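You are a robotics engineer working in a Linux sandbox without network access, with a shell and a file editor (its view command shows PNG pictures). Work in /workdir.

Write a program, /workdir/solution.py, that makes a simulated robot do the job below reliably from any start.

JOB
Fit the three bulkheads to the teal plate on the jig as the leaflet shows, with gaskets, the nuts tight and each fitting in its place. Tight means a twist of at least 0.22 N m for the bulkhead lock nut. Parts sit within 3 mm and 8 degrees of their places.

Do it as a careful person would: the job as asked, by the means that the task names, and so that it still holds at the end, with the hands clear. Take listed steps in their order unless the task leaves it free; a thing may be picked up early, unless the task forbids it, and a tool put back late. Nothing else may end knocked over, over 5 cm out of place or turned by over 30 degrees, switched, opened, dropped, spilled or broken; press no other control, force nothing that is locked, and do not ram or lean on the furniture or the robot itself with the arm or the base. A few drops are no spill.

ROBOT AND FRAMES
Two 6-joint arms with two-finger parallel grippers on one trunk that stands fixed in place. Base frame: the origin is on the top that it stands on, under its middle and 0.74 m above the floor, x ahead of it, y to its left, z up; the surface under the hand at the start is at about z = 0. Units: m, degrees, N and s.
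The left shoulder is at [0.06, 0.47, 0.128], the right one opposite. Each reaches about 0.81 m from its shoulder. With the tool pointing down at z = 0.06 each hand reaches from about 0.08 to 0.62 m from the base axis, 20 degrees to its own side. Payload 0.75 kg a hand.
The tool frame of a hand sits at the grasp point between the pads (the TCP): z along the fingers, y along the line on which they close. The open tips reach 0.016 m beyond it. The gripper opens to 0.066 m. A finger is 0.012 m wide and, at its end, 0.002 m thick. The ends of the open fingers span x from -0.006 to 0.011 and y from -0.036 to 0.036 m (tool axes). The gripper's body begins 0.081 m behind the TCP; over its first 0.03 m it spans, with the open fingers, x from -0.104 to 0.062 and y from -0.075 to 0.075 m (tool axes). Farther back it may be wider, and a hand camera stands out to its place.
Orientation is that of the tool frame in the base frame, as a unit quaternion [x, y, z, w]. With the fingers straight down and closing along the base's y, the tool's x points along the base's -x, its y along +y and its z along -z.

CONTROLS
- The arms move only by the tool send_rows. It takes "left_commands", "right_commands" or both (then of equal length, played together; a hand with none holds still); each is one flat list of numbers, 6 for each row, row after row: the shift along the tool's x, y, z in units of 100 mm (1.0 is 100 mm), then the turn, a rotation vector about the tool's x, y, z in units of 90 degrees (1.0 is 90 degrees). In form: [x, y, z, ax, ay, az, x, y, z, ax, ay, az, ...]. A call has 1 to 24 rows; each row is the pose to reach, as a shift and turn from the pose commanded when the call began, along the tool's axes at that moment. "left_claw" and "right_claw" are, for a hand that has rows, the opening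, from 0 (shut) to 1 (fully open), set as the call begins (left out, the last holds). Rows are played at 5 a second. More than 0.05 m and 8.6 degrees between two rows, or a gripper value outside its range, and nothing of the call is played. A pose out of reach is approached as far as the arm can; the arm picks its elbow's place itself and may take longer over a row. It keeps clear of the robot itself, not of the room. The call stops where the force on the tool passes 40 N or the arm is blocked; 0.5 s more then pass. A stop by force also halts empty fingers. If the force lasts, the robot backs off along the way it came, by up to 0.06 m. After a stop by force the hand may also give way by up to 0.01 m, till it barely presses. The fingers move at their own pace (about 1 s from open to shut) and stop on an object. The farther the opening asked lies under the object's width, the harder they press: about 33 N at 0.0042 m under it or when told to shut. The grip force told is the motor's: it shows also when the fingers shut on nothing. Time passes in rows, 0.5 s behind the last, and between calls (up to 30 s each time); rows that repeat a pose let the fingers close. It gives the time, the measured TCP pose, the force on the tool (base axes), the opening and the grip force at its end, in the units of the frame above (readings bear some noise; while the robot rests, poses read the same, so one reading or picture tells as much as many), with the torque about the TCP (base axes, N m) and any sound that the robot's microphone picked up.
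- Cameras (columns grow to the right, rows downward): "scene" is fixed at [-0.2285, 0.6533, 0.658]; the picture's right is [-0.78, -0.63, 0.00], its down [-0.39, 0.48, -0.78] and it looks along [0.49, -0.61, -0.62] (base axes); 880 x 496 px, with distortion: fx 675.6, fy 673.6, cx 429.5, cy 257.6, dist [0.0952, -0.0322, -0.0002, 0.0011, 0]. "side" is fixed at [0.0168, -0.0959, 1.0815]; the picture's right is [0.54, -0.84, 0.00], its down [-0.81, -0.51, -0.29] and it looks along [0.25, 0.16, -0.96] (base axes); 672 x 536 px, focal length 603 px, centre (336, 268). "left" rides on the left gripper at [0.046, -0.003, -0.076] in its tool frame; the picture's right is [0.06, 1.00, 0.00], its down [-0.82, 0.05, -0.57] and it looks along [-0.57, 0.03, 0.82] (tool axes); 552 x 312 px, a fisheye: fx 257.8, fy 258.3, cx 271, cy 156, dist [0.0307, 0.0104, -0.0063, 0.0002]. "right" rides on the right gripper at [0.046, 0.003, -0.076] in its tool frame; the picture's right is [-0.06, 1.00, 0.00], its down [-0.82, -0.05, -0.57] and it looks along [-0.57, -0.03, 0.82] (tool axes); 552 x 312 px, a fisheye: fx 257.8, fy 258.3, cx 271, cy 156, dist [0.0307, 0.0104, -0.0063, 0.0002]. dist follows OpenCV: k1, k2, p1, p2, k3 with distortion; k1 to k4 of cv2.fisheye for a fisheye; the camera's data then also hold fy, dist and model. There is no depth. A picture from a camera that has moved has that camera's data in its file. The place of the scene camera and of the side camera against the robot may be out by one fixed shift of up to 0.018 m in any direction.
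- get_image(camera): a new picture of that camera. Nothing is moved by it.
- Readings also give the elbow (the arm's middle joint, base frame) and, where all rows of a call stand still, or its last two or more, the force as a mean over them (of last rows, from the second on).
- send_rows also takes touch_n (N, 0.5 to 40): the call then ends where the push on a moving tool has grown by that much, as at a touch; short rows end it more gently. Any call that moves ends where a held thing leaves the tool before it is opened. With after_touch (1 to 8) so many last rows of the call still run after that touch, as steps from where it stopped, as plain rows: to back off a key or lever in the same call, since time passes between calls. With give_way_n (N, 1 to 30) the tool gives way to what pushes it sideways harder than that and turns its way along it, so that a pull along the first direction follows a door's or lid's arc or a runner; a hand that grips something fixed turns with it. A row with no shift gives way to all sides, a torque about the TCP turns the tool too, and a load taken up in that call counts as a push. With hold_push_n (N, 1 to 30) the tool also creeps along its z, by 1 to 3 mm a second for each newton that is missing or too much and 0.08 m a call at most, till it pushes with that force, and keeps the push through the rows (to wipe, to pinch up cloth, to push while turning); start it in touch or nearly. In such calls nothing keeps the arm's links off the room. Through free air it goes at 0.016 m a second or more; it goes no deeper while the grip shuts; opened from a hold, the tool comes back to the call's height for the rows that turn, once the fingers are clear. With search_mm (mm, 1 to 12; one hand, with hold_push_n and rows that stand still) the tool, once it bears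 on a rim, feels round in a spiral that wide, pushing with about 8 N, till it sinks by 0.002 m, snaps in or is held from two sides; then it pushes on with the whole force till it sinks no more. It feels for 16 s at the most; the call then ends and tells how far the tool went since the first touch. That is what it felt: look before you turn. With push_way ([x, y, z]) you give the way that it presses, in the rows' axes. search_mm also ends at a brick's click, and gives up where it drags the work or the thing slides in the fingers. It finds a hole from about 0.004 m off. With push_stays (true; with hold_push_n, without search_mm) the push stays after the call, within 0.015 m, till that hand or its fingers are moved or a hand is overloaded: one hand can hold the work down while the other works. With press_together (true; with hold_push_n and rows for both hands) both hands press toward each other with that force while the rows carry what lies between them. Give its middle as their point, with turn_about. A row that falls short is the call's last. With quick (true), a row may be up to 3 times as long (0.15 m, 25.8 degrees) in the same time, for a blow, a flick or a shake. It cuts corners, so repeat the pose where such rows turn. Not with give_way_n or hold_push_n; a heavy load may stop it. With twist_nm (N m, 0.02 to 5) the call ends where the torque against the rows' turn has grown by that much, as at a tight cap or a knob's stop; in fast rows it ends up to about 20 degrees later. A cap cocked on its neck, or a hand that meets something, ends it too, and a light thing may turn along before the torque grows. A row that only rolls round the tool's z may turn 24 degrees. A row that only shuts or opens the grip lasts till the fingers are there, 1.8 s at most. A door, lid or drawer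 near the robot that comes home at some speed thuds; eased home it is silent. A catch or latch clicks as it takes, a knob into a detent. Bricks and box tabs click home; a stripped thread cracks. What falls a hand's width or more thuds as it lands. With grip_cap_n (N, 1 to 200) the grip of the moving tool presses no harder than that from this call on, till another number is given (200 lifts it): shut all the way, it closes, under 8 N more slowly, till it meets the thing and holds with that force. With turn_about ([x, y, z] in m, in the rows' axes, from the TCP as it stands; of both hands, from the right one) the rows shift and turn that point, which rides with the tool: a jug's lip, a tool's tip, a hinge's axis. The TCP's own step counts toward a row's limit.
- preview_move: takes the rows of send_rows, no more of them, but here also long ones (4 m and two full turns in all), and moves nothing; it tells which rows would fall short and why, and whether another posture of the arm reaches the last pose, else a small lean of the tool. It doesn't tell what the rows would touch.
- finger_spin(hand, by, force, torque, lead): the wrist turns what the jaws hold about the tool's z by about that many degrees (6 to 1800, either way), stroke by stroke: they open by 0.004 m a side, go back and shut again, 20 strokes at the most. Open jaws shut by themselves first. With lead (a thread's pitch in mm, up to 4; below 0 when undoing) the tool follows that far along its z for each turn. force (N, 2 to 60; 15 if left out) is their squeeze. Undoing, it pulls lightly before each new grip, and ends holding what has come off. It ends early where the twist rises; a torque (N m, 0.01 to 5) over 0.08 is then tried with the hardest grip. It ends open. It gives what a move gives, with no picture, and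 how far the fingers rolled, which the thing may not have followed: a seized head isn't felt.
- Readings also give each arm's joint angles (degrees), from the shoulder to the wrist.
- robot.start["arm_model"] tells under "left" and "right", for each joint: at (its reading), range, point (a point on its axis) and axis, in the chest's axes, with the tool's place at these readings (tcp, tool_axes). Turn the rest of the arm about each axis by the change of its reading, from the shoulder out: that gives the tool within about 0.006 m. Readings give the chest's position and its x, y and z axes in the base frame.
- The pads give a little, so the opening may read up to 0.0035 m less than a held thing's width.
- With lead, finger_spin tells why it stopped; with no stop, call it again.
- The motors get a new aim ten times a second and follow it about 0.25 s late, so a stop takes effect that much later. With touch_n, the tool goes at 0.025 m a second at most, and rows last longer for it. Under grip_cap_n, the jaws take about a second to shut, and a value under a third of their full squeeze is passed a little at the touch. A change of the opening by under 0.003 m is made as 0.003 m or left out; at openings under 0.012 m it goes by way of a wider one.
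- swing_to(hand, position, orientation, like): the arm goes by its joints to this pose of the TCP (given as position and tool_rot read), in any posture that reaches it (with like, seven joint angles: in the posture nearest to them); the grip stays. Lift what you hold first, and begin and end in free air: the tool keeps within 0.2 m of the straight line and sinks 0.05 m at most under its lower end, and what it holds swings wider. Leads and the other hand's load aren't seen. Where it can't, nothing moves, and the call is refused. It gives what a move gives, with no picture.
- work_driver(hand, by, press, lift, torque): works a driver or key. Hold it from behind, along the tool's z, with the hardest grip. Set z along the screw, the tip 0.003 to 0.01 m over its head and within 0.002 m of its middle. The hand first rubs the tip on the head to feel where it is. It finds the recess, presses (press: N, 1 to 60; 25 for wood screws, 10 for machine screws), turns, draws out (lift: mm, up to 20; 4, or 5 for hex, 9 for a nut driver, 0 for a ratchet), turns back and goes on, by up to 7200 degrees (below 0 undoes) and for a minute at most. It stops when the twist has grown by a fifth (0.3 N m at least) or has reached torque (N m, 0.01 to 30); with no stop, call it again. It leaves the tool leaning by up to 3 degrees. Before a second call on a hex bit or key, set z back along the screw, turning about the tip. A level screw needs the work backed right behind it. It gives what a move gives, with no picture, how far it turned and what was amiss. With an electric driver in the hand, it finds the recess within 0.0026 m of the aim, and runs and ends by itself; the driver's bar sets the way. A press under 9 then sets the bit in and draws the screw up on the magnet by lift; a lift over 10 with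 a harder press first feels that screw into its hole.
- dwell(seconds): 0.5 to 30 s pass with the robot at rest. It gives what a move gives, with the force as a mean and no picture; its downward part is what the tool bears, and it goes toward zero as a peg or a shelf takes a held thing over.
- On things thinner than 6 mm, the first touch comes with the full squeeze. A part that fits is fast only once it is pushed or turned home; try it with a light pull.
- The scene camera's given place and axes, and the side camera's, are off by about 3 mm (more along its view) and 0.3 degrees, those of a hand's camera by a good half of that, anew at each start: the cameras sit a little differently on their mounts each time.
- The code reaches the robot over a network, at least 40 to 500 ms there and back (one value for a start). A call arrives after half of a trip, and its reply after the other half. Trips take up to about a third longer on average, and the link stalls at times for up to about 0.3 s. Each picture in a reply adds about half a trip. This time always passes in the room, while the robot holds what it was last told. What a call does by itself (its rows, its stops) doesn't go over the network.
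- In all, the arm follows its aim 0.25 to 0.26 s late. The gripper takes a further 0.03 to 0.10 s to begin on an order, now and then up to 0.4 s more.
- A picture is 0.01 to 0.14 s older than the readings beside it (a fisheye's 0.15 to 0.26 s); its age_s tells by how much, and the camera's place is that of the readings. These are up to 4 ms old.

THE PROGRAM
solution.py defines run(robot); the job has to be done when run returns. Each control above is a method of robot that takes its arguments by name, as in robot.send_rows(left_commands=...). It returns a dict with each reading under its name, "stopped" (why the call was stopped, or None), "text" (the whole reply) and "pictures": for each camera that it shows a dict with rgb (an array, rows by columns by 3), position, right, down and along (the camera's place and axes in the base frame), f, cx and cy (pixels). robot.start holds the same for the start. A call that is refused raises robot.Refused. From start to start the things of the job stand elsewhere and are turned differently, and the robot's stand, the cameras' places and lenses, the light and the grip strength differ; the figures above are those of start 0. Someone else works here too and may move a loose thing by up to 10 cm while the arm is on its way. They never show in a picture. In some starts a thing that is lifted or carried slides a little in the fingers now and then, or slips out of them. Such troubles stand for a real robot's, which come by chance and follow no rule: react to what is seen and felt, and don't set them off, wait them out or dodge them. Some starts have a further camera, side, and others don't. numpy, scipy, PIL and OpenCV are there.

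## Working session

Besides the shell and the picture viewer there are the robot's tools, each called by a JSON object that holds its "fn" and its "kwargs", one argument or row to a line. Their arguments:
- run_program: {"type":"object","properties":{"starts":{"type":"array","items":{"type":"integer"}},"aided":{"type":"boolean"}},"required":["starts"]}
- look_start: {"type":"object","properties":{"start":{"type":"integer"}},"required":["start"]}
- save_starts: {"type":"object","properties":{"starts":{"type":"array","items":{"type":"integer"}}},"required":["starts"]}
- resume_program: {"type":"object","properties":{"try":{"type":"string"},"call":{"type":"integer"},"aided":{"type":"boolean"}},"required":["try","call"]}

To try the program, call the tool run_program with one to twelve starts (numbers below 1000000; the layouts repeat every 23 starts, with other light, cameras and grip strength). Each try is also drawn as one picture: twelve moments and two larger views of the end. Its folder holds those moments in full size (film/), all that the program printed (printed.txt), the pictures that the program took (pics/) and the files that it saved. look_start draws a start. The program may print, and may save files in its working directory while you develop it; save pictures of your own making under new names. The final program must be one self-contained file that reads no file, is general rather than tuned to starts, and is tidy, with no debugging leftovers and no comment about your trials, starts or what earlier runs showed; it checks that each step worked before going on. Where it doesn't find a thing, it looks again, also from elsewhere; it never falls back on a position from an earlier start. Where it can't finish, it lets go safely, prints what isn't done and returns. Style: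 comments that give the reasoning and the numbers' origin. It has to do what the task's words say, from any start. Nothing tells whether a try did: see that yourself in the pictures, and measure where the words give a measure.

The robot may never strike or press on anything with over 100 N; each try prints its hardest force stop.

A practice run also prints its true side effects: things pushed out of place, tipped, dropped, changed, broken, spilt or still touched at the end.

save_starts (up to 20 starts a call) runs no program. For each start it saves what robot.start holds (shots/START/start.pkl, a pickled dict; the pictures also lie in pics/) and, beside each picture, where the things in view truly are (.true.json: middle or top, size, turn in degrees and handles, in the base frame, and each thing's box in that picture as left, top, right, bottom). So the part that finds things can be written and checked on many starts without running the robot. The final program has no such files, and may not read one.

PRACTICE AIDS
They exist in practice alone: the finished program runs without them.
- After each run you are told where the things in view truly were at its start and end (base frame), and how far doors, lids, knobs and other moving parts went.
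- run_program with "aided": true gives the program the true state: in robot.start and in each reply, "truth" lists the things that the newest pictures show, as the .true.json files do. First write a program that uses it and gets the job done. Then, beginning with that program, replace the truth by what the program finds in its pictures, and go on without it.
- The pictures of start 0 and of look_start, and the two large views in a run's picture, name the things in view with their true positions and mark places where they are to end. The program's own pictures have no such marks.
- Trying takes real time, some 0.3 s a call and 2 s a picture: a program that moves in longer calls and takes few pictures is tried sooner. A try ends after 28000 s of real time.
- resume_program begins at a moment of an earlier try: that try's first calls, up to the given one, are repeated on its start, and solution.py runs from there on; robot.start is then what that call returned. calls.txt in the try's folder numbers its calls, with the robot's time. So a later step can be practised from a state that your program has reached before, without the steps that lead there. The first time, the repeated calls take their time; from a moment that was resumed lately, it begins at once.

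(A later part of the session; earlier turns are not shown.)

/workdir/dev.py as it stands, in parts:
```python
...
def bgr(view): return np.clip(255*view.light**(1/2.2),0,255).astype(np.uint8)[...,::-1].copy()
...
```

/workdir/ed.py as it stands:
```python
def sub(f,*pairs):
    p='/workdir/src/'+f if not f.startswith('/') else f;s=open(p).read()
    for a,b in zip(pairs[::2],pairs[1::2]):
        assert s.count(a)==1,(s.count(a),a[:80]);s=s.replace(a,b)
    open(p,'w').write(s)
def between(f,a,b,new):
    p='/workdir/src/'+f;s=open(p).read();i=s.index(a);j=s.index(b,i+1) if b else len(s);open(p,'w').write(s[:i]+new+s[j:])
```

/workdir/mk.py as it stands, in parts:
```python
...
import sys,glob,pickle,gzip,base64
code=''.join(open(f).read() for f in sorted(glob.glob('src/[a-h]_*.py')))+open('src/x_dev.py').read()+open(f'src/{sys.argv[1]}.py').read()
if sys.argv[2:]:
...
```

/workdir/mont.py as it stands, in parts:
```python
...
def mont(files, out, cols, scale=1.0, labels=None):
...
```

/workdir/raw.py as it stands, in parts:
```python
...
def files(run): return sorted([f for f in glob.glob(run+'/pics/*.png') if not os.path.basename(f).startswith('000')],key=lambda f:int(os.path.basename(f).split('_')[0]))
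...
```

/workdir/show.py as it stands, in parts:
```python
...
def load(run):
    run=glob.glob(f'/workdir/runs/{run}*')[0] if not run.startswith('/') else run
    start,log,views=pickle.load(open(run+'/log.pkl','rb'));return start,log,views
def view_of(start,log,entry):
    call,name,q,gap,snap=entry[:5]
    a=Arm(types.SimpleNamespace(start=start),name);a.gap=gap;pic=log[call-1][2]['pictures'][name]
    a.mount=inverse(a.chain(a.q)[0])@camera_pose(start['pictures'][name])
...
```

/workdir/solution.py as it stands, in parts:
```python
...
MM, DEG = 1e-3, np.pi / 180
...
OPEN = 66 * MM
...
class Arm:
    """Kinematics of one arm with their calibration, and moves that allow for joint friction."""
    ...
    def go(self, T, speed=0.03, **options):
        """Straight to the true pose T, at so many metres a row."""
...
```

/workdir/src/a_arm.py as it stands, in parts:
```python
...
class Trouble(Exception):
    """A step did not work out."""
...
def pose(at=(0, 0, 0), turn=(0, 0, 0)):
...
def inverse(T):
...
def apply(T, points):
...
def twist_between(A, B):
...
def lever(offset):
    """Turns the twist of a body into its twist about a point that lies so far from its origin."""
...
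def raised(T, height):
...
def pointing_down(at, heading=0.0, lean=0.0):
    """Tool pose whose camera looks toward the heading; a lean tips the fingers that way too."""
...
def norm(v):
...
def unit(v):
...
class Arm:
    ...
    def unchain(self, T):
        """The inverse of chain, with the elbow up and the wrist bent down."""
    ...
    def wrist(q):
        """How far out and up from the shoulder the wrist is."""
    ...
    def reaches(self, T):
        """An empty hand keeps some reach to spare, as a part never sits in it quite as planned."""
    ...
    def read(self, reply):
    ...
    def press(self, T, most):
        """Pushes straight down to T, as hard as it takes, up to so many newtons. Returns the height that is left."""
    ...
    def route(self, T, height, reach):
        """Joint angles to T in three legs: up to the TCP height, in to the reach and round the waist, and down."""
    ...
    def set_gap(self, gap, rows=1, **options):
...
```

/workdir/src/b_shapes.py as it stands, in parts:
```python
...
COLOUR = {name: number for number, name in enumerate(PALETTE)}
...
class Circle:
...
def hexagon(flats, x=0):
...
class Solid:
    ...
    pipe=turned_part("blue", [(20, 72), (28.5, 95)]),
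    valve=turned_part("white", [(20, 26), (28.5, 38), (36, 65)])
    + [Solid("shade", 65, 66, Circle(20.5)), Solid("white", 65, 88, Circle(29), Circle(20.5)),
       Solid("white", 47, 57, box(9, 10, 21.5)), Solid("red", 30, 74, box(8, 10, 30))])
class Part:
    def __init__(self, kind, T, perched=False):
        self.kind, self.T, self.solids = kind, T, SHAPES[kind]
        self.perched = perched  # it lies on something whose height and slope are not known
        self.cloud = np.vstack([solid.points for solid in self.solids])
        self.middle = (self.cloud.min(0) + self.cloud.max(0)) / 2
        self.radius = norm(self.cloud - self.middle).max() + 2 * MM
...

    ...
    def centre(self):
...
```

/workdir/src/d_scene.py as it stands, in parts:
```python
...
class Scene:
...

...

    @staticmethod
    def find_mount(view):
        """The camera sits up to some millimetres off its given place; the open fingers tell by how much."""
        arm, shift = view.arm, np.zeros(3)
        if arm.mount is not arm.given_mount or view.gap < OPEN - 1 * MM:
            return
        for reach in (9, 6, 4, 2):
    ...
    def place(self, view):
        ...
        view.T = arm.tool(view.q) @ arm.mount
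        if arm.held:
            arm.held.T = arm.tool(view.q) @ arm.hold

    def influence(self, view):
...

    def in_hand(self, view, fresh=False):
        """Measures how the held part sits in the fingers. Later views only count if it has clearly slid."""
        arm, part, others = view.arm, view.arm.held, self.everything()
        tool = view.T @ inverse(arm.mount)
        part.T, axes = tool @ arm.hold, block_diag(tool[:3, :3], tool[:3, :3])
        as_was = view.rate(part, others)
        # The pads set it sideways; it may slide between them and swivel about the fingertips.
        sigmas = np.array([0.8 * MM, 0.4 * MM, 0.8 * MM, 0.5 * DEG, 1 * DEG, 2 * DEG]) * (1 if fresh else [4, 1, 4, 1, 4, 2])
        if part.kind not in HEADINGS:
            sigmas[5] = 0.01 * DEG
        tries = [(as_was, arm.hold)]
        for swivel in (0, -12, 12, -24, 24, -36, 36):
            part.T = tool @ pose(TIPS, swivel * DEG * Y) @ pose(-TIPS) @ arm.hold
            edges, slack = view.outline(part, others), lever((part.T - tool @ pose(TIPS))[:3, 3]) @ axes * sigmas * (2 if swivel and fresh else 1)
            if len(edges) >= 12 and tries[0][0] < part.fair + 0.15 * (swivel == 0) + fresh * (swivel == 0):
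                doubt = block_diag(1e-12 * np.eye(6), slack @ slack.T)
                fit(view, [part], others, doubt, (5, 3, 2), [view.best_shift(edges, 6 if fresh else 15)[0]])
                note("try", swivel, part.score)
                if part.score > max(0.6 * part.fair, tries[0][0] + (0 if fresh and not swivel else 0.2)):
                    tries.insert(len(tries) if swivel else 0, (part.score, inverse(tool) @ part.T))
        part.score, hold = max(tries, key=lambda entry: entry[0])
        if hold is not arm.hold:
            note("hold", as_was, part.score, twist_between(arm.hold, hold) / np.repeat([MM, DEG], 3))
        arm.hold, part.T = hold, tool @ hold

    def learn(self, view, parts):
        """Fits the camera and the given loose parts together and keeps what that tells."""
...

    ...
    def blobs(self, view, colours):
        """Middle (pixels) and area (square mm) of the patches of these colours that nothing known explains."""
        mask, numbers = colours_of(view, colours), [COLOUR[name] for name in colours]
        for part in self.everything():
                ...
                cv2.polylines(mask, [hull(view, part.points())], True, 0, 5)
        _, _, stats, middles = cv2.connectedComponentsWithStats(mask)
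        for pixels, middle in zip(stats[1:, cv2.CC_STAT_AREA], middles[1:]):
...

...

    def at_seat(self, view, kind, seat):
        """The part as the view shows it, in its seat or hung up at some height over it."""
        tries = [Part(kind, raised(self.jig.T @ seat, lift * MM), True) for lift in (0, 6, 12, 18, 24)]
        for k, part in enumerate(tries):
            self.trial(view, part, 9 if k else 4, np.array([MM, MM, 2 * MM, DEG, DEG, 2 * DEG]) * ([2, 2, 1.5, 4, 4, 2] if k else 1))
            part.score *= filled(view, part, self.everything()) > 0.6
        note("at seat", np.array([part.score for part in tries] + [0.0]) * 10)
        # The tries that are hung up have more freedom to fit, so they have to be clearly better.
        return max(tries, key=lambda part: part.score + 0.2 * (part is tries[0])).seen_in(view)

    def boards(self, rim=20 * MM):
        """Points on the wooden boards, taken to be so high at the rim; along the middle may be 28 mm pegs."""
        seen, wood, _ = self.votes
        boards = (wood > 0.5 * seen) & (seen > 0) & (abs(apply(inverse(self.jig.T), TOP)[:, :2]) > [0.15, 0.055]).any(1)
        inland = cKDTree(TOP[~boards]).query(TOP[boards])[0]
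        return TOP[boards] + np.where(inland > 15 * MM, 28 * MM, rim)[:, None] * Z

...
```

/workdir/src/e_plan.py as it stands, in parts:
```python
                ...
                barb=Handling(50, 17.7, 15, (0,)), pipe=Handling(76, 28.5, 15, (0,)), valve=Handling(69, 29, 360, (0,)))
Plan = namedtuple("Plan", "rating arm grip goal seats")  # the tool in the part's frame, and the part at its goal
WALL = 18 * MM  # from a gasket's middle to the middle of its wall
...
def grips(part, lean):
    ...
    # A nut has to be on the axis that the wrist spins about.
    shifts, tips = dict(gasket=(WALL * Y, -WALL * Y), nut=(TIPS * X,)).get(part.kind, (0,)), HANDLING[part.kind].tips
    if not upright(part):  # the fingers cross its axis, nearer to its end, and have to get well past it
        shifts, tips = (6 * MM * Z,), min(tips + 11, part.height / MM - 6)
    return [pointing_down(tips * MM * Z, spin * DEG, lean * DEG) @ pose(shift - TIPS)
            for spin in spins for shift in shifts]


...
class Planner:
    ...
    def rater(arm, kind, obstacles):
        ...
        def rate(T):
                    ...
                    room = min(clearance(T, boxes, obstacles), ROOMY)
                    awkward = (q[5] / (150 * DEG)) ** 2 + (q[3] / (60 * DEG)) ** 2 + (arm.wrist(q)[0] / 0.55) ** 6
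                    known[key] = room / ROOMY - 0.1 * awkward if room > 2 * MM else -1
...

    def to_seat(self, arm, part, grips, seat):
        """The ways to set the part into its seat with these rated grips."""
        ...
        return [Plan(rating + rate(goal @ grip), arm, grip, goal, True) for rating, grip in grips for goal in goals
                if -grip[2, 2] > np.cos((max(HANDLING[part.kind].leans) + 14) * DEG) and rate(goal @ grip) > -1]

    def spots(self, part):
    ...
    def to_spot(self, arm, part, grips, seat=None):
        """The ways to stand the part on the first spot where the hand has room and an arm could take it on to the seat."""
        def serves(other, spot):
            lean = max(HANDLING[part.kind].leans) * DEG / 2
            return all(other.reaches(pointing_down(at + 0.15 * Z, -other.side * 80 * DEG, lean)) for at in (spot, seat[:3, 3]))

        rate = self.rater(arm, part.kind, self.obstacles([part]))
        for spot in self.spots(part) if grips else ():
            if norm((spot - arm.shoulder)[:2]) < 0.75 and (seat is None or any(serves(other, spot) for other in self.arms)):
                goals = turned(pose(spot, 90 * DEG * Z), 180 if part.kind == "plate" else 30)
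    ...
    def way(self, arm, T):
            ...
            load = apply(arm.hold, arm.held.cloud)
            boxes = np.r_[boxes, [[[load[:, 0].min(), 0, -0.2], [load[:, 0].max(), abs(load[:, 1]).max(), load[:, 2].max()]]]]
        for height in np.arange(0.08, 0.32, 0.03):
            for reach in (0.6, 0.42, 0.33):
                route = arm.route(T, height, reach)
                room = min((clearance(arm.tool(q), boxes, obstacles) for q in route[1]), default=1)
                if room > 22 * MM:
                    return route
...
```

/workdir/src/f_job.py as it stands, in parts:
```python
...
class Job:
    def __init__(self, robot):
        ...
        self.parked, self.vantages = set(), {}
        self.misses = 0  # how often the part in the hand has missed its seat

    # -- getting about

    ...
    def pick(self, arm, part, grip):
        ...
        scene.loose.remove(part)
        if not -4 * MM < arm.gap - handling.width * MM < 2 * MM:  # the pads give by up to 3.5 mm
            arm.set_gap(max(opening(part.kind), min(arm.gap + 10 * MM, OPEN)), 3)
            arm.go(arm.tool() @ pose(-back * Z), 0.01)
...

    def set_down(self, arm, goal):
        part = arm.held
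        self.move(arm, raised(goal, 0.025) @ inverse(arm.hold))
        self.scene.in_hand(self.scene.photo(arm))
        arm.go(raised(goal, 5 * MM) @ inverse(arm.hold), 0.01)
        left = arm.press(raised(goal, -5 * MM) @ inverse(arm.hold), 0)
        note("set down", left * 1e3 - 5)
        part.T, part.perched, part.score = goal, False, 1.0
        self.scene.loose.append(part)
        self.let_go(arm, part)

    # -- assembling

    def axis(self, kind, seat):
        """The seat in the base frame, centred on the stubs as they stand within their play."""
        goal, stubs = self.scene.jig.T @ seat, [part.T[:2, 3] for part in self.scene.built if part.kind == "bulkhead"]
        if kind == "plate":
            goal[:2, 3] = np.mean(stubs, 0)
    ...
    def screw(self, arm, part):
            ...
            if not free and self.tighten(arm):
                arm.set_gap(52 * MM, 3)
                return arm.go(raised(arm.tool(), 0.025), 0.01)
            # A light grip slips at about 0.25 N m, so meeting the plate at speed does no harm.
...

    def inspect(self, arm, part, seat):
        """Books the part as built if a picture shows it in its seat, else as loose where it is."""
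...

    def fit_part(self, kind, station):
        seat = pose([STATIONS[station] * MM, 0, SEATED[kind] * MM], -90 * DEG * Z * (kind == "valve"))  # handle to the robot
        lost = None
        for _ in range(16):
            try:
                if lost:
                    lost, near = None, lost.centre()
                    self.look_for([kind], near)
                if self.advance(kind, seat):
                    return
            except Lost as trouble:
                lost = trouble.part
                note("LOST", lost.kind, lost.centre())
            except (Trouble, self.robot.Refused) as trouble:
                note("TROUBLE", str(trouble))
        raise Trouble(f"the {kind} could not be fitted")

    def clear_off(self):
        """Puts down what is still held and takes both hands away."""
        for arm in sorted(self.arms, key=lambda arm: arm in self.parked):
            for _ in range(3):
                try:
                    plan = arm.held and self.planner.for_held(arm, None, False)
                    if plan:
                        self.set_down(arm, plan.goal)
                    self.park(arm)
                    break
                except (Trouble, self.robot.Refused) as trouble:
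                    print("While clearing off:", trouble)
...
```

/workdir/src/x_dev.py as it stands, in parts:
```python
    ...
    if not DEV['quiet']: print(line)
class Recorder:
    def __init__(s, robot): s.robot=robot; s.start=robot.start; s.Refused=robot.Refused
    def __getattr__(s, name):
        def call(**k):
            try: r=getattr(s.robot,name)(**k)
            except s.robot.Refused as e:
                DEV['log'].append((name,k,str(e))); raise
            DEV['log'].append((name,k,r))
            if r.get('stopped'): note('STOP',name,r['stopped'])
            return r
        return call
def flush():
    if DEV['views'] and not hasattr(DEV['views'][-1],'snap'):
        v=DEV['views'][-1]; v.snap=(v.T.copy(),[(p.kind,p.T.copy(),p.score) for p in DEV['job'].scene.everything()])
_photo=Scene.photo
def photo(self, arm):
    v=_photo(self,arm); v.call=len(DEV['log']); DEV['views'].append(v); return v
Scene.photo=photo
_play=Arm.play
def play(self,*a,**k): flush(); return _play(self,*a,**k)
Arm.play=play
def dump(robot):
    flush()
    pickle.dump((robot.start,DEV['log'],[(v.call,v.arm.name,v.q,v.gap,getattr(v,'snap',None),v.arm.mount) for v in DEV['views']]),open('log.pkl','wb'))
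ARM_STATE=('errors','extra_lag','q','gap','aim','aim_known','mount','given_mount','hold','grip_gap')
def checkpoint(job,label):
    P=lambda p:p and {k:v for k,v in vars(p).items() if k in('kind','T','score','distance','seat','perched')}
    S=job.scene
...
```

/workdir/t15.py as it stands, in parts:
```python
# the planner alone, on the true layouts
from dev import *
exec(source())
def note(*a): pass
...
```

View /workdir/v/a.png

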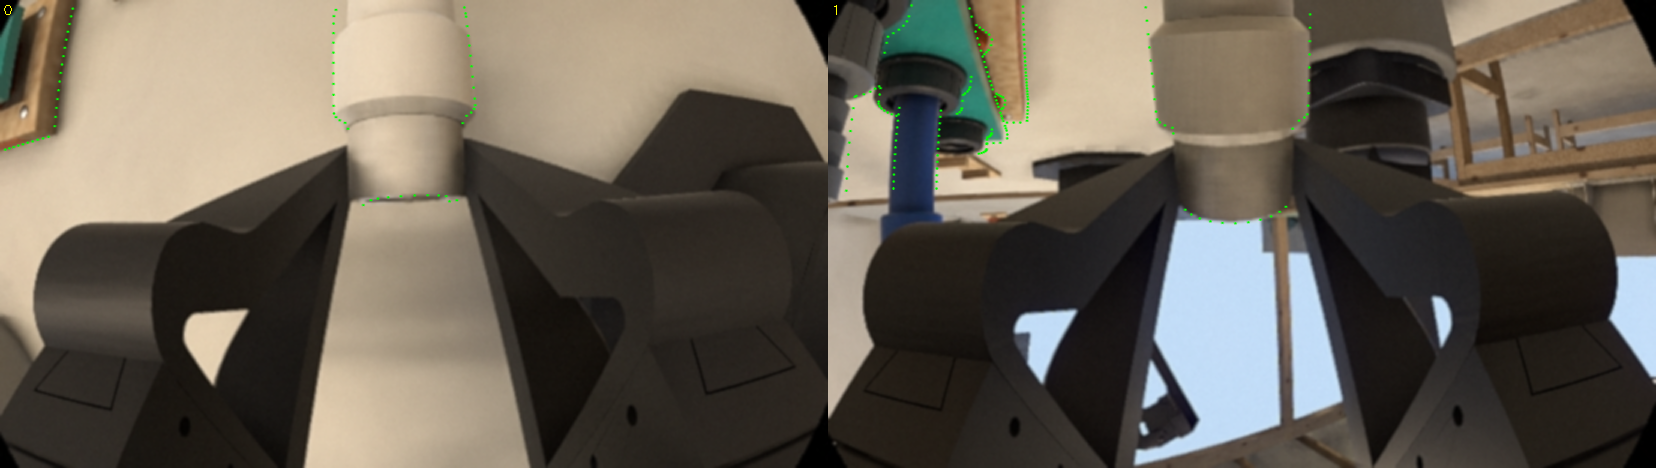

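```bash
cd /workdir && cat >> t19.py <<'E'
a.hold=inverse(plan.grip);ims=[]
for i,fresh in((134,True),(135,False)):
    d=pic(F[i]);v=View(d,a,a.unchain(camera_pose(d)@inverse(a.given_mount)),a.mount);S.place(v);S.in_hand(v,fresh)
    e=apply(inverse(p.T),v.eye);side=unit(np.cross(Z,e));zz,rr=np.meshgrid(np.arange(20,95,.125),np.arange(-24,24,.125),indexing='xy')
    pts=apply(p.T,(zz[...,None]*Z+rr[...,None]*side)*MM);im=sample(cv2.imread(F[i]),v.project(pts),cv2.INTER_CUBIC)
    im=cv2.normalize(im,None,0,255,cv2.NORM_MINMAX)
    for z in range(20,95,5): cv2.line(im,((z-20)*8,0),((z-20)*8,15),(0,0,255));cv2.putText(im,str(z),((z-20)*8,28),0,.35,(0,0,255))
    for r in (18,14.5,10):
        for s in(1,-1):
            for x in range(0,600,20): cv2.circle(im,(x,int((24+s*r)*8)),1,(0,255,0))
    ims.append(im)
mont(ims,'v/a.png',2,1.3)
E
python t19.py
```

```text
[ 0.21 -0.29  0.06] 87.5626397976383
[ 0.13 -0.08  0.03] 32.926446647764635
```

View /workdir/v/a.png

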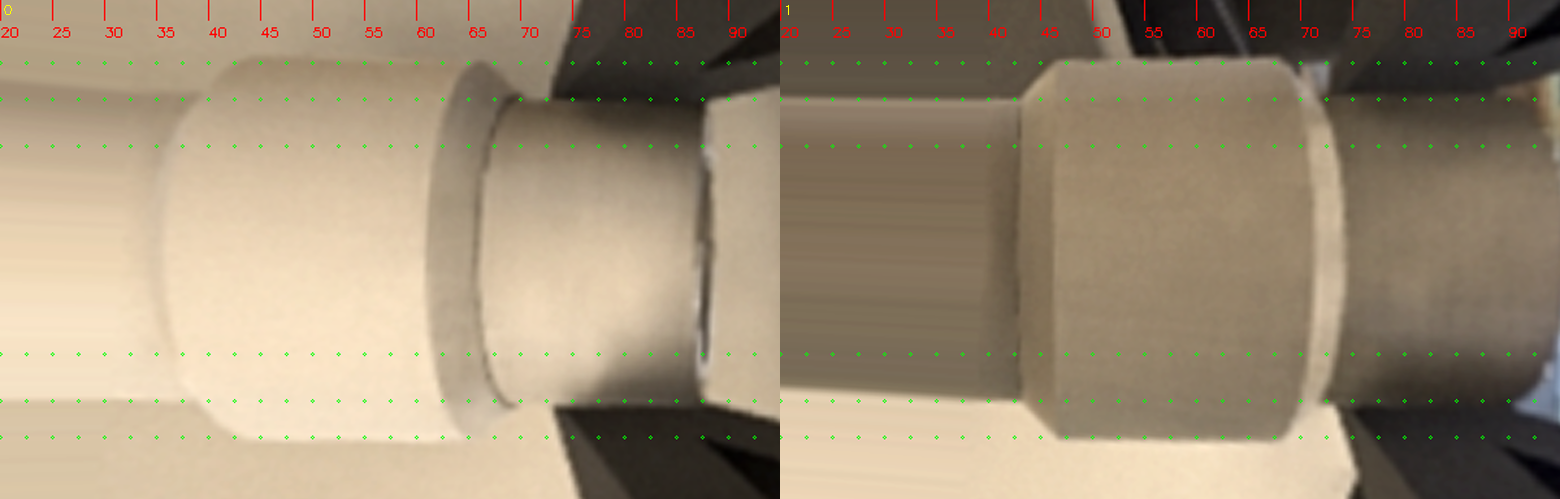

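```bash
cd /workdir && python - <<'E'
from ed import *
sub('b_shapes.py','[(20, 26), (28.5, 38), (36, 65)]','[(20, 26), (29, 43.5), (36, 65.5)]','Solid("shade", 65, 66, Circle(20.5)), Solid("white", 65, 88,','Solid("shade", 65.5, 66, Circle(20.5)), Solid("white", 65.5, 88,')
E
cat > t20.py <<'E'
from show import *
start,log,views=load('027_start15');ims=[]
for i,kind in((95,'barb'),(105,'barb'),(117,'barb'),(116,'barb'),(105,'pipe'),(116,'valve')):
    v,parts=view_of(start,log,views[i]);p=[p for p in parts if p.kind==kind][0]
    e=apply(inverse(p.T),v.eye);side=unit(np.cross(Z,e));zz,rr=np.meshgrid(np.arange(0,105,.2),np.arange(-24,24,.2),indexing='xy')
    pts=apply(p.T,(zz[...,None]*Z+rr[...,None]*side)*MM);im=sample(bgr(v),v.project(pts),cv2.INTER_CUBIC)
    for z in range(0,105,10): cv2.line(im,(z*5,0),(z*5,15),(0,0,255));cv2.putText(im,str(z),(z*5,28),0,.35,(0,0,255))
    ed=v.outline(p,parts);R=v.rays(ed['pixel'])@p.T[:3,:3];n=unit(e*[1,1,0]);t=-(e@n)/(R@n);w=e+R*t[:,None]
    for u in w: cv2.circle(im,(int(u[2]*5000),int((u@side+.024)*5000)),1,(0,255,0))
    ims.append(im)
mont(ims,'v/a.png',3,1)
E
python t20.py
```

```text
(no output)
```

View /workdir/v/a.png

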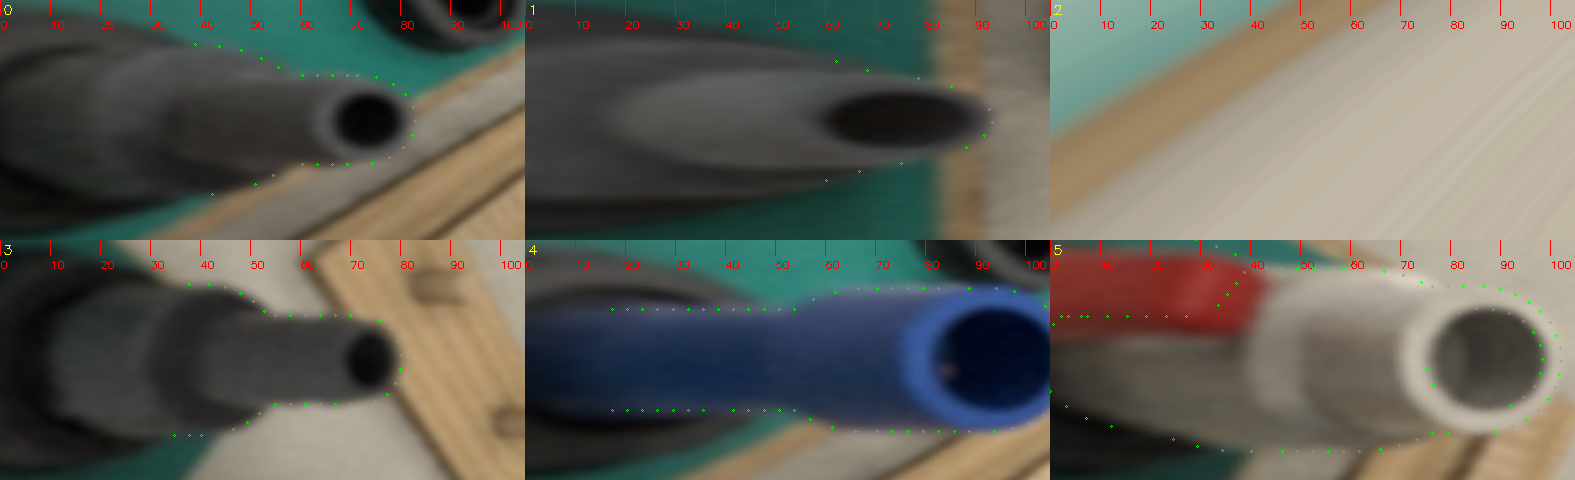

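```bash
cd /workdir && python - <<'E'
from ed import *
between('d_scene.py','    def in_hand(self','    def learn(self','''    def in_hand(self, view, fresh=False):
        """Measures how the held part sits in the fingers. Later views only count if it has clearly slid."""
        def measure(swivel, scale, reach):
            part.T, part.score = tool @ pose(TIPS, swivel * DEG * Y) @ pose(-TIPS) @ arm.hold, 0.0
            edges, slack = view.outline(part, others), lever((part.T - tool @ pose(TIPS))[:3, 3]) @ axes * sigmas * scale
            if len(edges) >= 12:
                fit(view, [part], others, block_diag(1e-12 * np.eye(6), slack @ slack.T), (5, 3, 2), [view.best_shift(edges, reach)[0]])
            return part.score * (part.score > 0.6 * part.fair), inverse(tool) @ part.T

        arm, part, others = view.arm, view.arm.held, self.everything()
        tool = view.T @ inverse(arm.mount)
        part.T, axes = tool @ arm.hold, block_diag(tool[:3, :3], tool[:3, :3])
        # The pads set it sideways; it may slide between them and swivel about the fingertips.
        sigmas = np.array([0.8 * MM, 0.4 * MM, 0.8 * MM, 0.5 * DEG, 1 * DEG, (2 if part.kind in HEADINGS else 0.01) * DEG])
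        as_was, was = view.rate(part, others), arm.hold
        score, hold = max([(as_was, arm.hold)] + ([measure(0, 1, 6)] if fresh else []), key=lambda entry: entry[0])
        swivels = (0, -12, 12, -24, 24, -36, 36) if score < part.fair else (0,)
        slid = [measure(swivel, [4, 1, 4, 1, 4, 2], 15) for swivel in swivels]
        _, arm.hold = max([(score + 0.25, hold)] + slid, key=lambda entry: entry[0])
        part.T = tool @ arm.hold
        part.score = view.rate(part, others)
        if arm.hold is not was:
            note("hold" if arm.hold is hold else "SLID", as_was, part.score, twist_between(was, arm.hold) / np.repeat([MM, DEG], 3))

''')
between('d_scene.py','        mask, numbers = colours_of(view, colours)','        _, _, stats','''        mask, known = colours_of(view, colours), np.zeros(view.free.shape, np.uint8)
        rows, columns = np.nonzero(cv2.dilate(mask, np.ones((7, 7), np.uint8)))
        _, colour, who = cast(self.everything(), view.eye, view.rays(np.c_[columns, rows]))
        known[rows, columns] = (who >= 0) & np.isin(colour, [COLOUR[name] for name in colours + ("shade",)])
        mask[cv2.dilate(known, np.ones((7, 7), np.uint8)) > 0] = 0
''')
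between('d_scene.py','    def at_seat(self','    def boards(self','''    def at_seat(self, view, kind, seat):
        """The part as the view shows it, in its seat or hung up at some height over it."""
        tries = [Part(kind, raised(self.jig.T @ seat, lift * MM), True) for lift in (0, 6, 12, 18, 24)]
        for k, part in enumerate(tries):
            doubt = np.array([MM, MM, 2 * MM, DEG, DEG, 2 * DEG]) * ([2, 2, 1.5, 4, 4, 2] if k else 1)
            if kind == "valve":  # nothing but the grip has set its heading
                doubt[5] = 10 * DEG
                part.T = max((part.T @ pose(turn=turn * DEG * Z) for turn in range(-24, 25, 4)),
                             key=lambda T: view.rate(Part(kind, T), self.everything()))
            self.trial(view, part, 9 if k else 4, doubt)
            part.score *= filled(view, part, self.everything()) > 0.6
        note("at seat", np.array([part.score for part in tries] + [0.0]) * 10)
        # The tries that are hung up have more freedom to fit, so they have to be clearly better.
        return max(tries, key=lambda part: part.score + 0.2 * (part is tries[0])).seen_in(view)

''')
sub('e_plan.py','(arm.wrist(q)[0] / 0.55) ** 6','1.5 * (norm(arm.wrist(q)) / STEADY) ** 20',
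'''    def to_seat(self, arm, part, grips, seat):''','''    @staticmethod
    def serves(arm, T):
        """Whether the arm is to work on the jig at T: steadily, or for want of a nearer one."""
        return arm.reaches(T) and (norm(arm.wrist(arm.unchain(T))) < STEADY or arm.side * T[1, 3] > 0)

    def to_seat(self, arm, part, grips, seat):''',
'''14) * DEG) and rate(goal @ grip) > -1]''','''14) * DEG) and rate(goal @ grip) > -1
                and self.serves(arm, goal @ grip)]''',
'''        def serves(other, spot):
            lean = max(HANDLING[part.kind].leans) * DEG / 2
            return all(other.reaches(pointing_down(at + 0.15 * Z, -other.side * 80 * DEG, lean)) for at in (spot, seat[:3, 3]))
''','''        def takes_on(other, spot):
            handling = HANDLING[part.kind]
            start, end = (pointing_down(at + (handling.tips + 40) * MM * Z, -other.side * 80 * DEG, max(handling.leans) * DEG / 2)
                          for at in (spot, seat[:3, 3]))
            return other.reaches(raised(start, 0.04)) and self.serves(other, end)
''','any(serves(other, spot)','any(takes_on(other, spot)',
'''        shifts, tips = (6 * MM * Z,), min(tips + 11, part.height / MM - 6)
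    return [pointing_down(tips * MM * Z, spin * DEG, lean * DEG) @ pose(shift - TIPS)
            for spin in spins for shift in shifts]
''','''        shifts, heights = (6 * MM * Z,), [min(heights[0] + 11, part.height / MM - 6)]
        heights += [FOOT.tips] * (part.kind in FITTINGS and abs(lean) >= 90)
    return [pointing_down(height * MM * Z, spin * DEG, lean * DEG) @ pose(shift - TIPS)
            for spin in spins for shift in shifts for height in heights]
''',
'''    shifts, tips = dict(gasket=(WALL * Y, -WALL * Y), nut=(TIPS * X,)).get(part.kind, (0,)), HANDLING[part.kind].tips
''','''    shifts, heights = dict(gasket=(WALL * Y, -WALL * Y), nut=(TIPS * X,)).get(part.kind, (0,)), [HANDLING[part.kind].tips]
''','''Plan = namedtuple''','''FOOT = Handling(15, 20, 15, ())  # a toppled fitting may also be moved by its foot
Plan = namedtuple''',
'''            boxes = np.r_[boxes, [[[load[:, 0].min(), 0, -0.2], [load[:, 0].max(), abs(load[:, 1]).max(), load[:, 2].max()]]]]
''','''            boxes = np.r_[boxes, [[[load[:, 0].min(), 0, -0.2], [load[:, 0].max(), abs(load[:, 1]).max(), load[:, 2].max()]]]]
''','''        if arm.held:
            load = apply(arm.hold, arm.held.cloud)
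''','''        load = apply(arm.hold, arm.held.cloud) if arm.held else TIPS[None]
        if arm.held:
''',
'''                room = min((clearance(arm.tool(q), boxes, obstacles) for q in route[1]), default=1)
''','''                room = min((min(clearance(T, boxes, obstacles), apply(T, load)[:, 2].min()) for T in map(arm.tool, route[1])), default=1)
''')
sub('f_job.py','''        self.misses = 0  # how often the part in the hand has missed its seat
''','''        self.misses = 0  # how often the part in the hand has missed its seat
        self.unseen = None  # the arm, part and seat, from when a part is let go there till it has been looked at
''',
'''        if not -4 * MM < arm.gap - handling.width * MM < 2 * MM:  # the pads give by up to 3.5 mm
''','''        width = FOOT.width if part.kind in FITTINGS and grip[2, 3] < 40 * MM else handling.width
        if not -4 * MM < arm.gap - width * MM < 2 * MM:  # the pads give by up to 3.5 mm
''')
between('f_job.py','    def set_down(self','    # -- assembling','''    def set_down(self, arm, goal):
        """Lowers the held part till it touches the table. Does nothing if it has slid so that a new plan is needed."""
        part, hold = arm.held, arm.hold
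        self.move(arm, raised(goal, 0.025) @ inverse(hold))
        view = self.scene.photo(arm)
        self.scene.calibrate(view)
        self.scene.in_hand(view)
        if norm(twist_between(hold, arm.hold)[3:]) > 6 * DEG:
            return
        arm.go(raised(goal, 8 * MM) @ inverse(arm.hold), 0.01)
        left = arm.press(raised(goal, -12 * MM) @ inverse(arm.hold), 0)
        note("set down", left * 1e3 - 12)
        part.T, part.perched, part.score = goal, False, 1.0
        self.scene.loose.append(part)
        self.let_go(arm, part)

''')
sub('f_job.py','''                arm.set_gap(52 * MM, 3)
''','''                part.tight = True
                arm.set_gap(52 * MM, 3)
''','''        self.let_go(arm, part)
        raise Lost(part)

''','''        self.let_go(arm, part)

''')
between('f_job.py','    def inspect(self','    def fit_part(self','''    def inspect(self):
        """Books the part last let go as built if a picture shows it in its seat, else as loose where it is."""
        scene, (arm, part, seat), first = self.scene, self.unseen, None
        if arm.gap < arm.grip_gap + 3 * MM:  # the work on it was cut short
            self.let_go(arm, part)
        part.T, floor = scene.jig.T @ seat, scene.jig.solids
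        for _ in range(2):
            scene.loose.append(part)  # so that the hand keeps clear of it
            try:
                view = self.look_aslant(arm, part, first)
            finally:
                scene.loose.remove(part)
            if part.kind == "bulkhead":  # no light gets into the gap round it
                scene.jig.solids = floor + [Solid("black", 18, 18.1, hexagon(46, seat[0, 3] / MM))]
            found, first = scene.at_seat(view, part.kind, seat), arm.tool()
            off = twist_between(scene.jig.T @ seat, found.T)
            note("placed", part.kind, found.score, off / np.repeat([MM, DEG], 3))
            if found.score > 0.3 and norm(off[:3]) < 3 * MM and norm(off[3:]) < 5 * DEG and (part.kind != "nut" or part.tight):
                part.seat, part.T, self.unseen = seat, scene.jig.T @ seat, None
                scene.built.append(part)
                return True
            scene.jig.solids = floor
        self.unseen = None
        if found.score < 0.4:
            raise Lost(part)
        scene.loose.append(found)
        return False

    def finish(self, part, seat):
        """Takes up a gasket or nut that is on its stub but not down."""
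        at = self.axis(part.kind, seat)[:3, 3]
        arm = min(self.arms, key=lambda arm: norm(arm.shoulder - at))
        self.move(arm, pointing_down(at + 0.07 * Z, -arm.side * 80 * DEG), gap=OPEN)
        self.scene.calibrate(self.scene.photo(arm))
        self.scene.loose.remove(part)
        part.T, self.unseen = raised(self.axis(part.kind, seat), part.T[2, 3] - at[2]), (arm, part, seat)
        if part.kind == "nut":
            self.screw(arm, part)
        else:
            self.push_gasket(arm, part, part.T[2, 3] > 44 * MM)

    def fetch(self, kind, seat):
        """Picks up a loose part of that kind, or works on one that is already on the stub."""
        scene, goal = self.scene, self.scene.jig.T @ seat
        if not any(part.kind == kind for part in scene.loose):
            self.look_for([kind])
        # Any surplus ones are mistakes, most likely the worst seen.
        needed = COUNT[kind] - sum(part.kind == kind for part in scene.built)
        parts = sorted((part for part in scene.loose if part.kind == kind), key=Part.worth, reverse=True)[:needed]
        for part in parts if kind in ("gasket", "nut") else ():
            if norm((part.T - goal)[:2, 3]) < (8 if kind == "gasket" else 3) * MM and upright(part):
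                return self.finish(part, seat)
        # What lies on the work comes first; then left parts serve left stations.
        for part in sorted(parts, key=lambda part: (not part.perched, -part.T[1, 3])):
            plan = self.planner.for_loose(part, goal)
            if plan:
                note("take", kind, plan.arm.name, plan.seats, plan.rating, part.T[:3, 3], heading_of(part.T @ plan.grip), plan.goal[:3, 3], heading_of(plan.goal @ plan.grip))
                return self.pick(plan.arm, part, plan.grip)
        scene.loose = [part for part in scene.loose if part not in parts]  # to be looked at afresh
        raise Trouble(f"found no {kind} that can be taken")

    def deliver(self, arm, seat):
        """Takes the held part to its seat, or else to a place from which it can get there."""
        part, plan = arm.held, self.planner.for_held(arm, self.scene.jig.T @ seat, self.misses < 4)
        if not plan:
            raise Trouble(f"found no place for the {part.kind}")
        if not plan.seats:
            note("to spot", plan.goal[:3, 3], heading_of(plan.goal @ plan.grip))
            return self.set_down(arm, plan.goal)
        seat = inverse(self.scene.jig.T) @ plan.goal
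        self.line_up(arm, seat)
        if not self.insert(arm, seat):
            self.misses += 1
            return
        arm.held, part.T, self.unseen = None, self.axis(part.kind, seat), (arm, part, seat)
        if part.kind == "nut":
            part.T = raised(part.T, NUT_RISE)
            self.screw(arm, part)
        elif part.kind == "gasket":
            arm.set_gap(opening(part.kind), 3)
            self.push_gasket(arm, part, False)
        else:
            self.let_go(arm, part)

''')
between('f_job.py','    def fit_part(self','    def clear_off(self','''    def fit_part(self, kind, station):
        """Does whatever the state of things calls for, until a picture has shown the part in its seat."""
        seat = pose([STATIONS[station] * MM, 0, SEATED[kind] * MM], -90 * DEG * Z * (kind == "valve"))  # handle to the robot
        lost, troubles = None, 0
        for _ in range(40):
            holder = next((arm for arm in self.arms if arm.held), None)
            try:
                if lost:
                    lost, near = None, lost.centre()
                    self.look_for([kind], near)
                elif self.unseen:
                    if self.inspect():
                        return
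                elif holder:
                    self.deliver(holder, seat)
                else:
                    self.fetch(kind, seat)
            except Lost as trouble:
                lost = trouble.part
                note("LOST", lost.kind, lost.centre())
            except (Trouble, self.robot.Refused) as trouble:
                note("TROUBLE", str(trouble))
                troubles += 1
                if troubles == 4:
                    raise
        raise Trouble(f"the {kind} could not be fitted")

''')
sub('b_shapes.py','''        self.perched = perched  # it lies on something whose height and slope are not known
''','''        self.perched = perched  # it lies on something whose height and slope are not known
        self.seat, self.tight = None, False  # once built: its pose on the jig; of a nut: its twist has been felt
''')
# light recorder
between('x_dev.py','class Recorder','ARM_STATE','''class Recorder:
    def __init__(s, robot): s.robot=robot; s.start=robot.start; s.Refused=robot.Refused
    def __getattr__(s, name):
        def call(**k):
            try: r=getattr(s.robot,name)(**k)
            except s.robot.Refused as e:
                DEV['log'].append((name,k,str(e))); raise
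            DEV['log'].append((name,k,{**r,'pictures':{h:{a:b for a,b in p.items() if a!='rgb'} for h,p in r.get('pictures',{}).items()}}))
            if r.get('stopped'): note('STOP',name,r['stopped'])
            return r
        return call
import types
def flush():
    v=DEV.pop('last',None)
    if v: DEV['views'][-1].snap=(v.T.copy(),[(p.kind,p.T.copy(),p.score) for p in DEV['job'].scene.everything()])
_photo=Scene.photo
def photo(self, arm):
    flush();v=_photo(self,arm); DEV['last']=v; DEV['views'].append(types.SimpleNamespace(call=len(DEV['log']),arm=arm,q=v.q,gap=v.gap)); return v
Scene.photo=photo
_play=Arm.play
def play(self,*a,**k): flush(); return _play(self,*a,**k)
Arm.play=play
def dump(robot):
    flush()
    pickle.dump((robot.start,DEV['log'],[(v.call,v.arm.name,v.q,v.gap,getattr(v,'snap',None),v.arm.mount) for v in DEV['views']]),open('log.pkl','wb'))
''')
sub('x_dev.py',"'seat','perched')","'seat','perched','tight')")
s=open('show.py').read()
s=s.replace("start,log,views=pickle.load(open(run+'/log.pkl','rb'));return","""start,log,views=pickle.load(open(run+'/log.pkl','rb'));F=raw.files(run)[-len(views):]
    for f,e in zip(F,views): log[e[0]-1][2]['pictures'][e[1]]['file']=f
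    return""").replace("from dev import *","from dev import *\nimport raw").replace("pic=log[call-1][2]['pictures'][name]","pic=dict(log[call-1][2]['pictures'][name])\n    if 'rgb' not in pic: pic['rgb']=cv2.imread(pic['file'])[...,::-1].copy()")
open('show.py','w').write(s)
E
python t19.py; python t15.py 1 2 3 7 9 12 15 17; cat t5.py | head -40
```

```text
[ 0.21 -0.29  0.06] 87.60310132819562
[ 0.13 -0.08  0.04] 32.373880351289536
1 0.16,0.00 bulL bulL bulL15 gasL gasL gasR plaL nutL nutR nutR barR pipR valR(34,0)L 5
2 0.20,-0.00 bulL bulL bulL15 gasL gasR gasR plaL nutR(10,0)L nutR nutR barL(10,0)R pipR valR(10,0)L 5
3 0.21,-0.00 bulL bulL bulR gasL gasR gasR plaL nutR(10,-4)L nutR nutR barR pipR valR(10,-4)L 5
7 0.21,-0.15 bulL15 bulR15 bulR15 gasR gasR gasR plaR30 nutR nutR nutR barR pipR valR 4
9 0.21,0.05 bulL bulL bulL gasL gasL gasR plaL nutR(10,-4)L nutR(10,-4)L nutR barR pipR(10,-4)L valR75(39,3)L 6
12 0.21,-0.15 bulL15 bulR bulR gasR gasR gasR plaR30 nutR nutR nutR barR pipR valR 4
15 0.20,-0.05 bulL bulL bulR15 gasL gasR gasR plaL15 nutR nutR nutR barR15(40,-4)R pipR55(40,-4)R valR 4
17 0.21,0.05 bulL bulL bulL gasL gasL gasR plaL nutR(10,-4)L nutR(10,-4)L nutR barL pipR(10,-4)L valR(10,-4)L 6
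from dev import *
exec(source())
def report(S,st):
    T=[(k,c,t) for k,c,t in truth(st) if k in COUNT];used=set();out=[]
    for p in sorted(S.loose,key=lambda p:p.kind):
        d=[norm((c-p.centre())[:2]) if k==p.kind else 9 for k,c,t in T];i=int(np.argmin(d))
        if d[i]<.025: used.add(i);out.append(f'{p.kind[:3]}{"" if upright(p) else "_"} {d[i]*1e3:.0f}/{p.score:.2f}')
        else: out.append(f'FALSE {p.kind}{"" if upright(p) else "_"}{p.centre()[:2]}/{p.score:.2f}')
    print('  ',', '.join(out),'| MISSED',[(k,c[:2]) for i,(k,c,t) in enumerate(T) if i not in used])
if __name__=='__main__':
  for run in sorted(glob.glob('runs/010_*')):
    L=pickle.load(open(run+'/log.pkl','rb'));st=int(run.split('start')[1])
    if sys.argv[1:] and str(st) not in sys.argv[1:]: continue
    robot=types.SimpleNamespace(start=L[0][2]);arms=[Arm(robot,h) for h in('left','right')];S=Scene(robot,arms);V=[];t0=time.time();out=[]
    for _,h,r,q,gap in L[1:]:
        a=arms[h=='right'];a.q=q;a.gap=gap;robot.get_image=lambda camera:r
        v=S.photo(a);V.append(v)
        if hasattr(v,'dbg') and h=='right' and len(V)<10: print(h,v.dbg)
    for v in V:
        if not S.jig: S.place(v);S.find_jig(v)
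    for v in V:
        S.jig.score=0;S.place(v);ok=S.calibrate(v);out.append(f'{S.jig.score:.2f}')
    for v in V: S.place(v)
    t1=time.time();sc,S.leaflet=find_leaflet(V);t2=time.time()
    t=[c for k,c,t in truth(st) if k=='leaflet']
    print(st,' '.join(out),S.jig.T[:2,3]*1e3,[a.mount is not a.given_mount for a in arms],'leaf',round(sc,2),(S.leaflet.mean(0)-t[0]+.0165*X)*1e3 if t else '')
    S.notice(V)
    report(S,st);print('   t',round(t1-t0),round(t2-t1),round(time.time()-t2))
    mont([draw(v,[S.jig]+S.loose) for v in V],f'v/s{st}.png',4,.85)
```

```bash
cd /workdir && sed -i 's/^exec(source())/exec(source())\ndef note(*a): pass/' t5.py && timeout 570 python t5.py 2>&1 | cut -c1-330
```

```text
1 0.00 0.81 0.58 0.76 0.81 0.64 0.00 0.00 0.65 0.44 0.73 0.75 0.61 0.00 [163.97   0.8 ] [True, True] leaf 0.82 [ 5.02  7.17 -0.5 ]
   bar 10/0.85, bul 5/0.98, bul 5/0.96, bul 5/0.96, gas 6/0.78, gas 5/0.77, gas 6/0.80, nut 8/0.97, nut 7/0.92, nut 8/0.96, pip 17/0.86, pla 3/0.88, val 5/0.70 | MISSED []
   t 1 1 6
12 0.00 0.73 0.69 0.79 0.00 0.68 0.00 0.00 0.80 0.54 0.82 0.74 0.57 0.00 [ 208.62 -152.21] [True, True] leaf 0.8 [ 8.03 -4.55 -0.5 ]
   bar 1/0.97, bul 2/0.97, bul 4/0.94, bul 3/0.96, gas 2/0.81, gas 2/0.86, gas 2/0.85, nut 1/0.96, nut 2/0.98, nut 2/0.98, pip 6/0.98, pla 2/0.85, val 3/0.80 | MISSED []
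   t 2 1 7
15 0.73 0.73 0.63 0.84 0.82 0.64 0.00 0.00 0.76 0.57 0.76 0.59 0.64 0.00 [199.12 -50.09] [True, True] leaf 0.65 
   bar 4/0.89, bul 10/0.98, bul 9/0.90, bul 10/0.98, gas 11/0.80, gas 9/0.77, gas 9/0.84, nut 9/0.99, nut 9/0.97, nut 9/0.97, pip_ 9/0.91, pla 15/0.64, val 8/0.74 | MISSED []
   t 2 1 7
17 0.00 0.77 0.73 0.74 0.74 0.63 0.00 0.00 0.61 0.58 0.71 0.76 0.61 0.00 [214.82  52.1 ] [True, True] leaf 0.76 [ 6.29 11.22 -0.5 ]
   bar 11/0.92, bul 7/0.98, bul 6/0.97, bul 7/0.94, gas 7/0.84, gas 8/0.84, gas 8/0.78, nut 9/0.96, nut 8/0.96, nut 11/0.99, pip 10/0.97, pla 7/0.81, val 7/0.76 | MISSED []
   t 2 1 7
2 0.00 0.81 0.68 0.78 0.87 0.71 0.00 0.00 0.69 0.59 0.75 0.91 0.61 0.00 [203.08  -2.28] [True, True] leaf 0.75 [-2.61 -4.64 -0.5 ]
   bar 6/0.95, bul 4/0.95, bul 4/0.96, bul 2/0.96, gas 6/0.85, gas 6/0.84, gas 4/0.79, nut 6/0.98, nut 7/0.98, nut 6/0.99, pip 7/0.96, pla 4/0.80, val 4/0.74 | MISSED []
   t 2 1 7
3 0.00 0.81 0.67 0.79 0.80 0.63 0.00 0.00 0.70 0.58 0.68 0.83 0.64 0.00 [210.22  -0.71] [True, True] leaf 0.79 [-0.5 -1.5 -0.5]
   bar 7/0.78, FALSE barb[0.33 0.17]/0.62, bul 2/0.97, bul 2/0.96, bul 2/0.99, gas 4/0.82, gas 4/0.80, gas 3/0.84, nut 4/0.95, nut 4/0.99, nut 3/0.97, pip 3/0.98, pla 3/0.69 | MISSED [('valve', array([ 0.07, -0.34]))]
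   t 2 1 11
7 0.00 0.74 0.64 0.81 0.00 0.67 0.00 0.00 0.80 0.59 0.80 0.70 0.63 0.00 [ 212.39 -153.27] [True, True] leaf 0.74 [10.35 -7.3  -0.5 ]
   FALSE barb[0.29 0.2 ]/0.69, bar 16/0.81, bul 11/0.91, bul 10/0.95, bul 7/0.94, gas 6/0.82, gas 5/0.85, gas 5/0.86, nut 4/0.99, nut 3/0.98, nut 3/0.98, pip 7/0.98, pla 8/0.92 | MISSED [('valve', array([ 0.27, -0.5 ]))]
   t 5 1 9
9 0.00 0.76 0.74 0.80 0.74 0.63 0.00 0.00 0.62 0.56 0.74 0.83 0.61 0.00 [211.31  53.35] [True, True] leaf 0.78 [ 0.55  8.56 -0.5 ]
   bar 15/0.93, bul 6/0.96, bul 2/0.95, FALSE bulkhead[ 0.07 -0.39]/0.64, bul 1/0.93, gas 6/0.81, gas 7/0.79, gas 7/0.72, nut 9/0.96, nut 8/0.95, nut 12/0.99, pip 9/0.97, pla 5/0.79, FALSE valve_[ 0.14 -0.32]/0.59, val_ 17/0.56 | MISSED []
   t 2 1 13
```

```bash
cd /workdir && python mk.py x13 && cp -r src src_bak2
```

```text
(no output)
```

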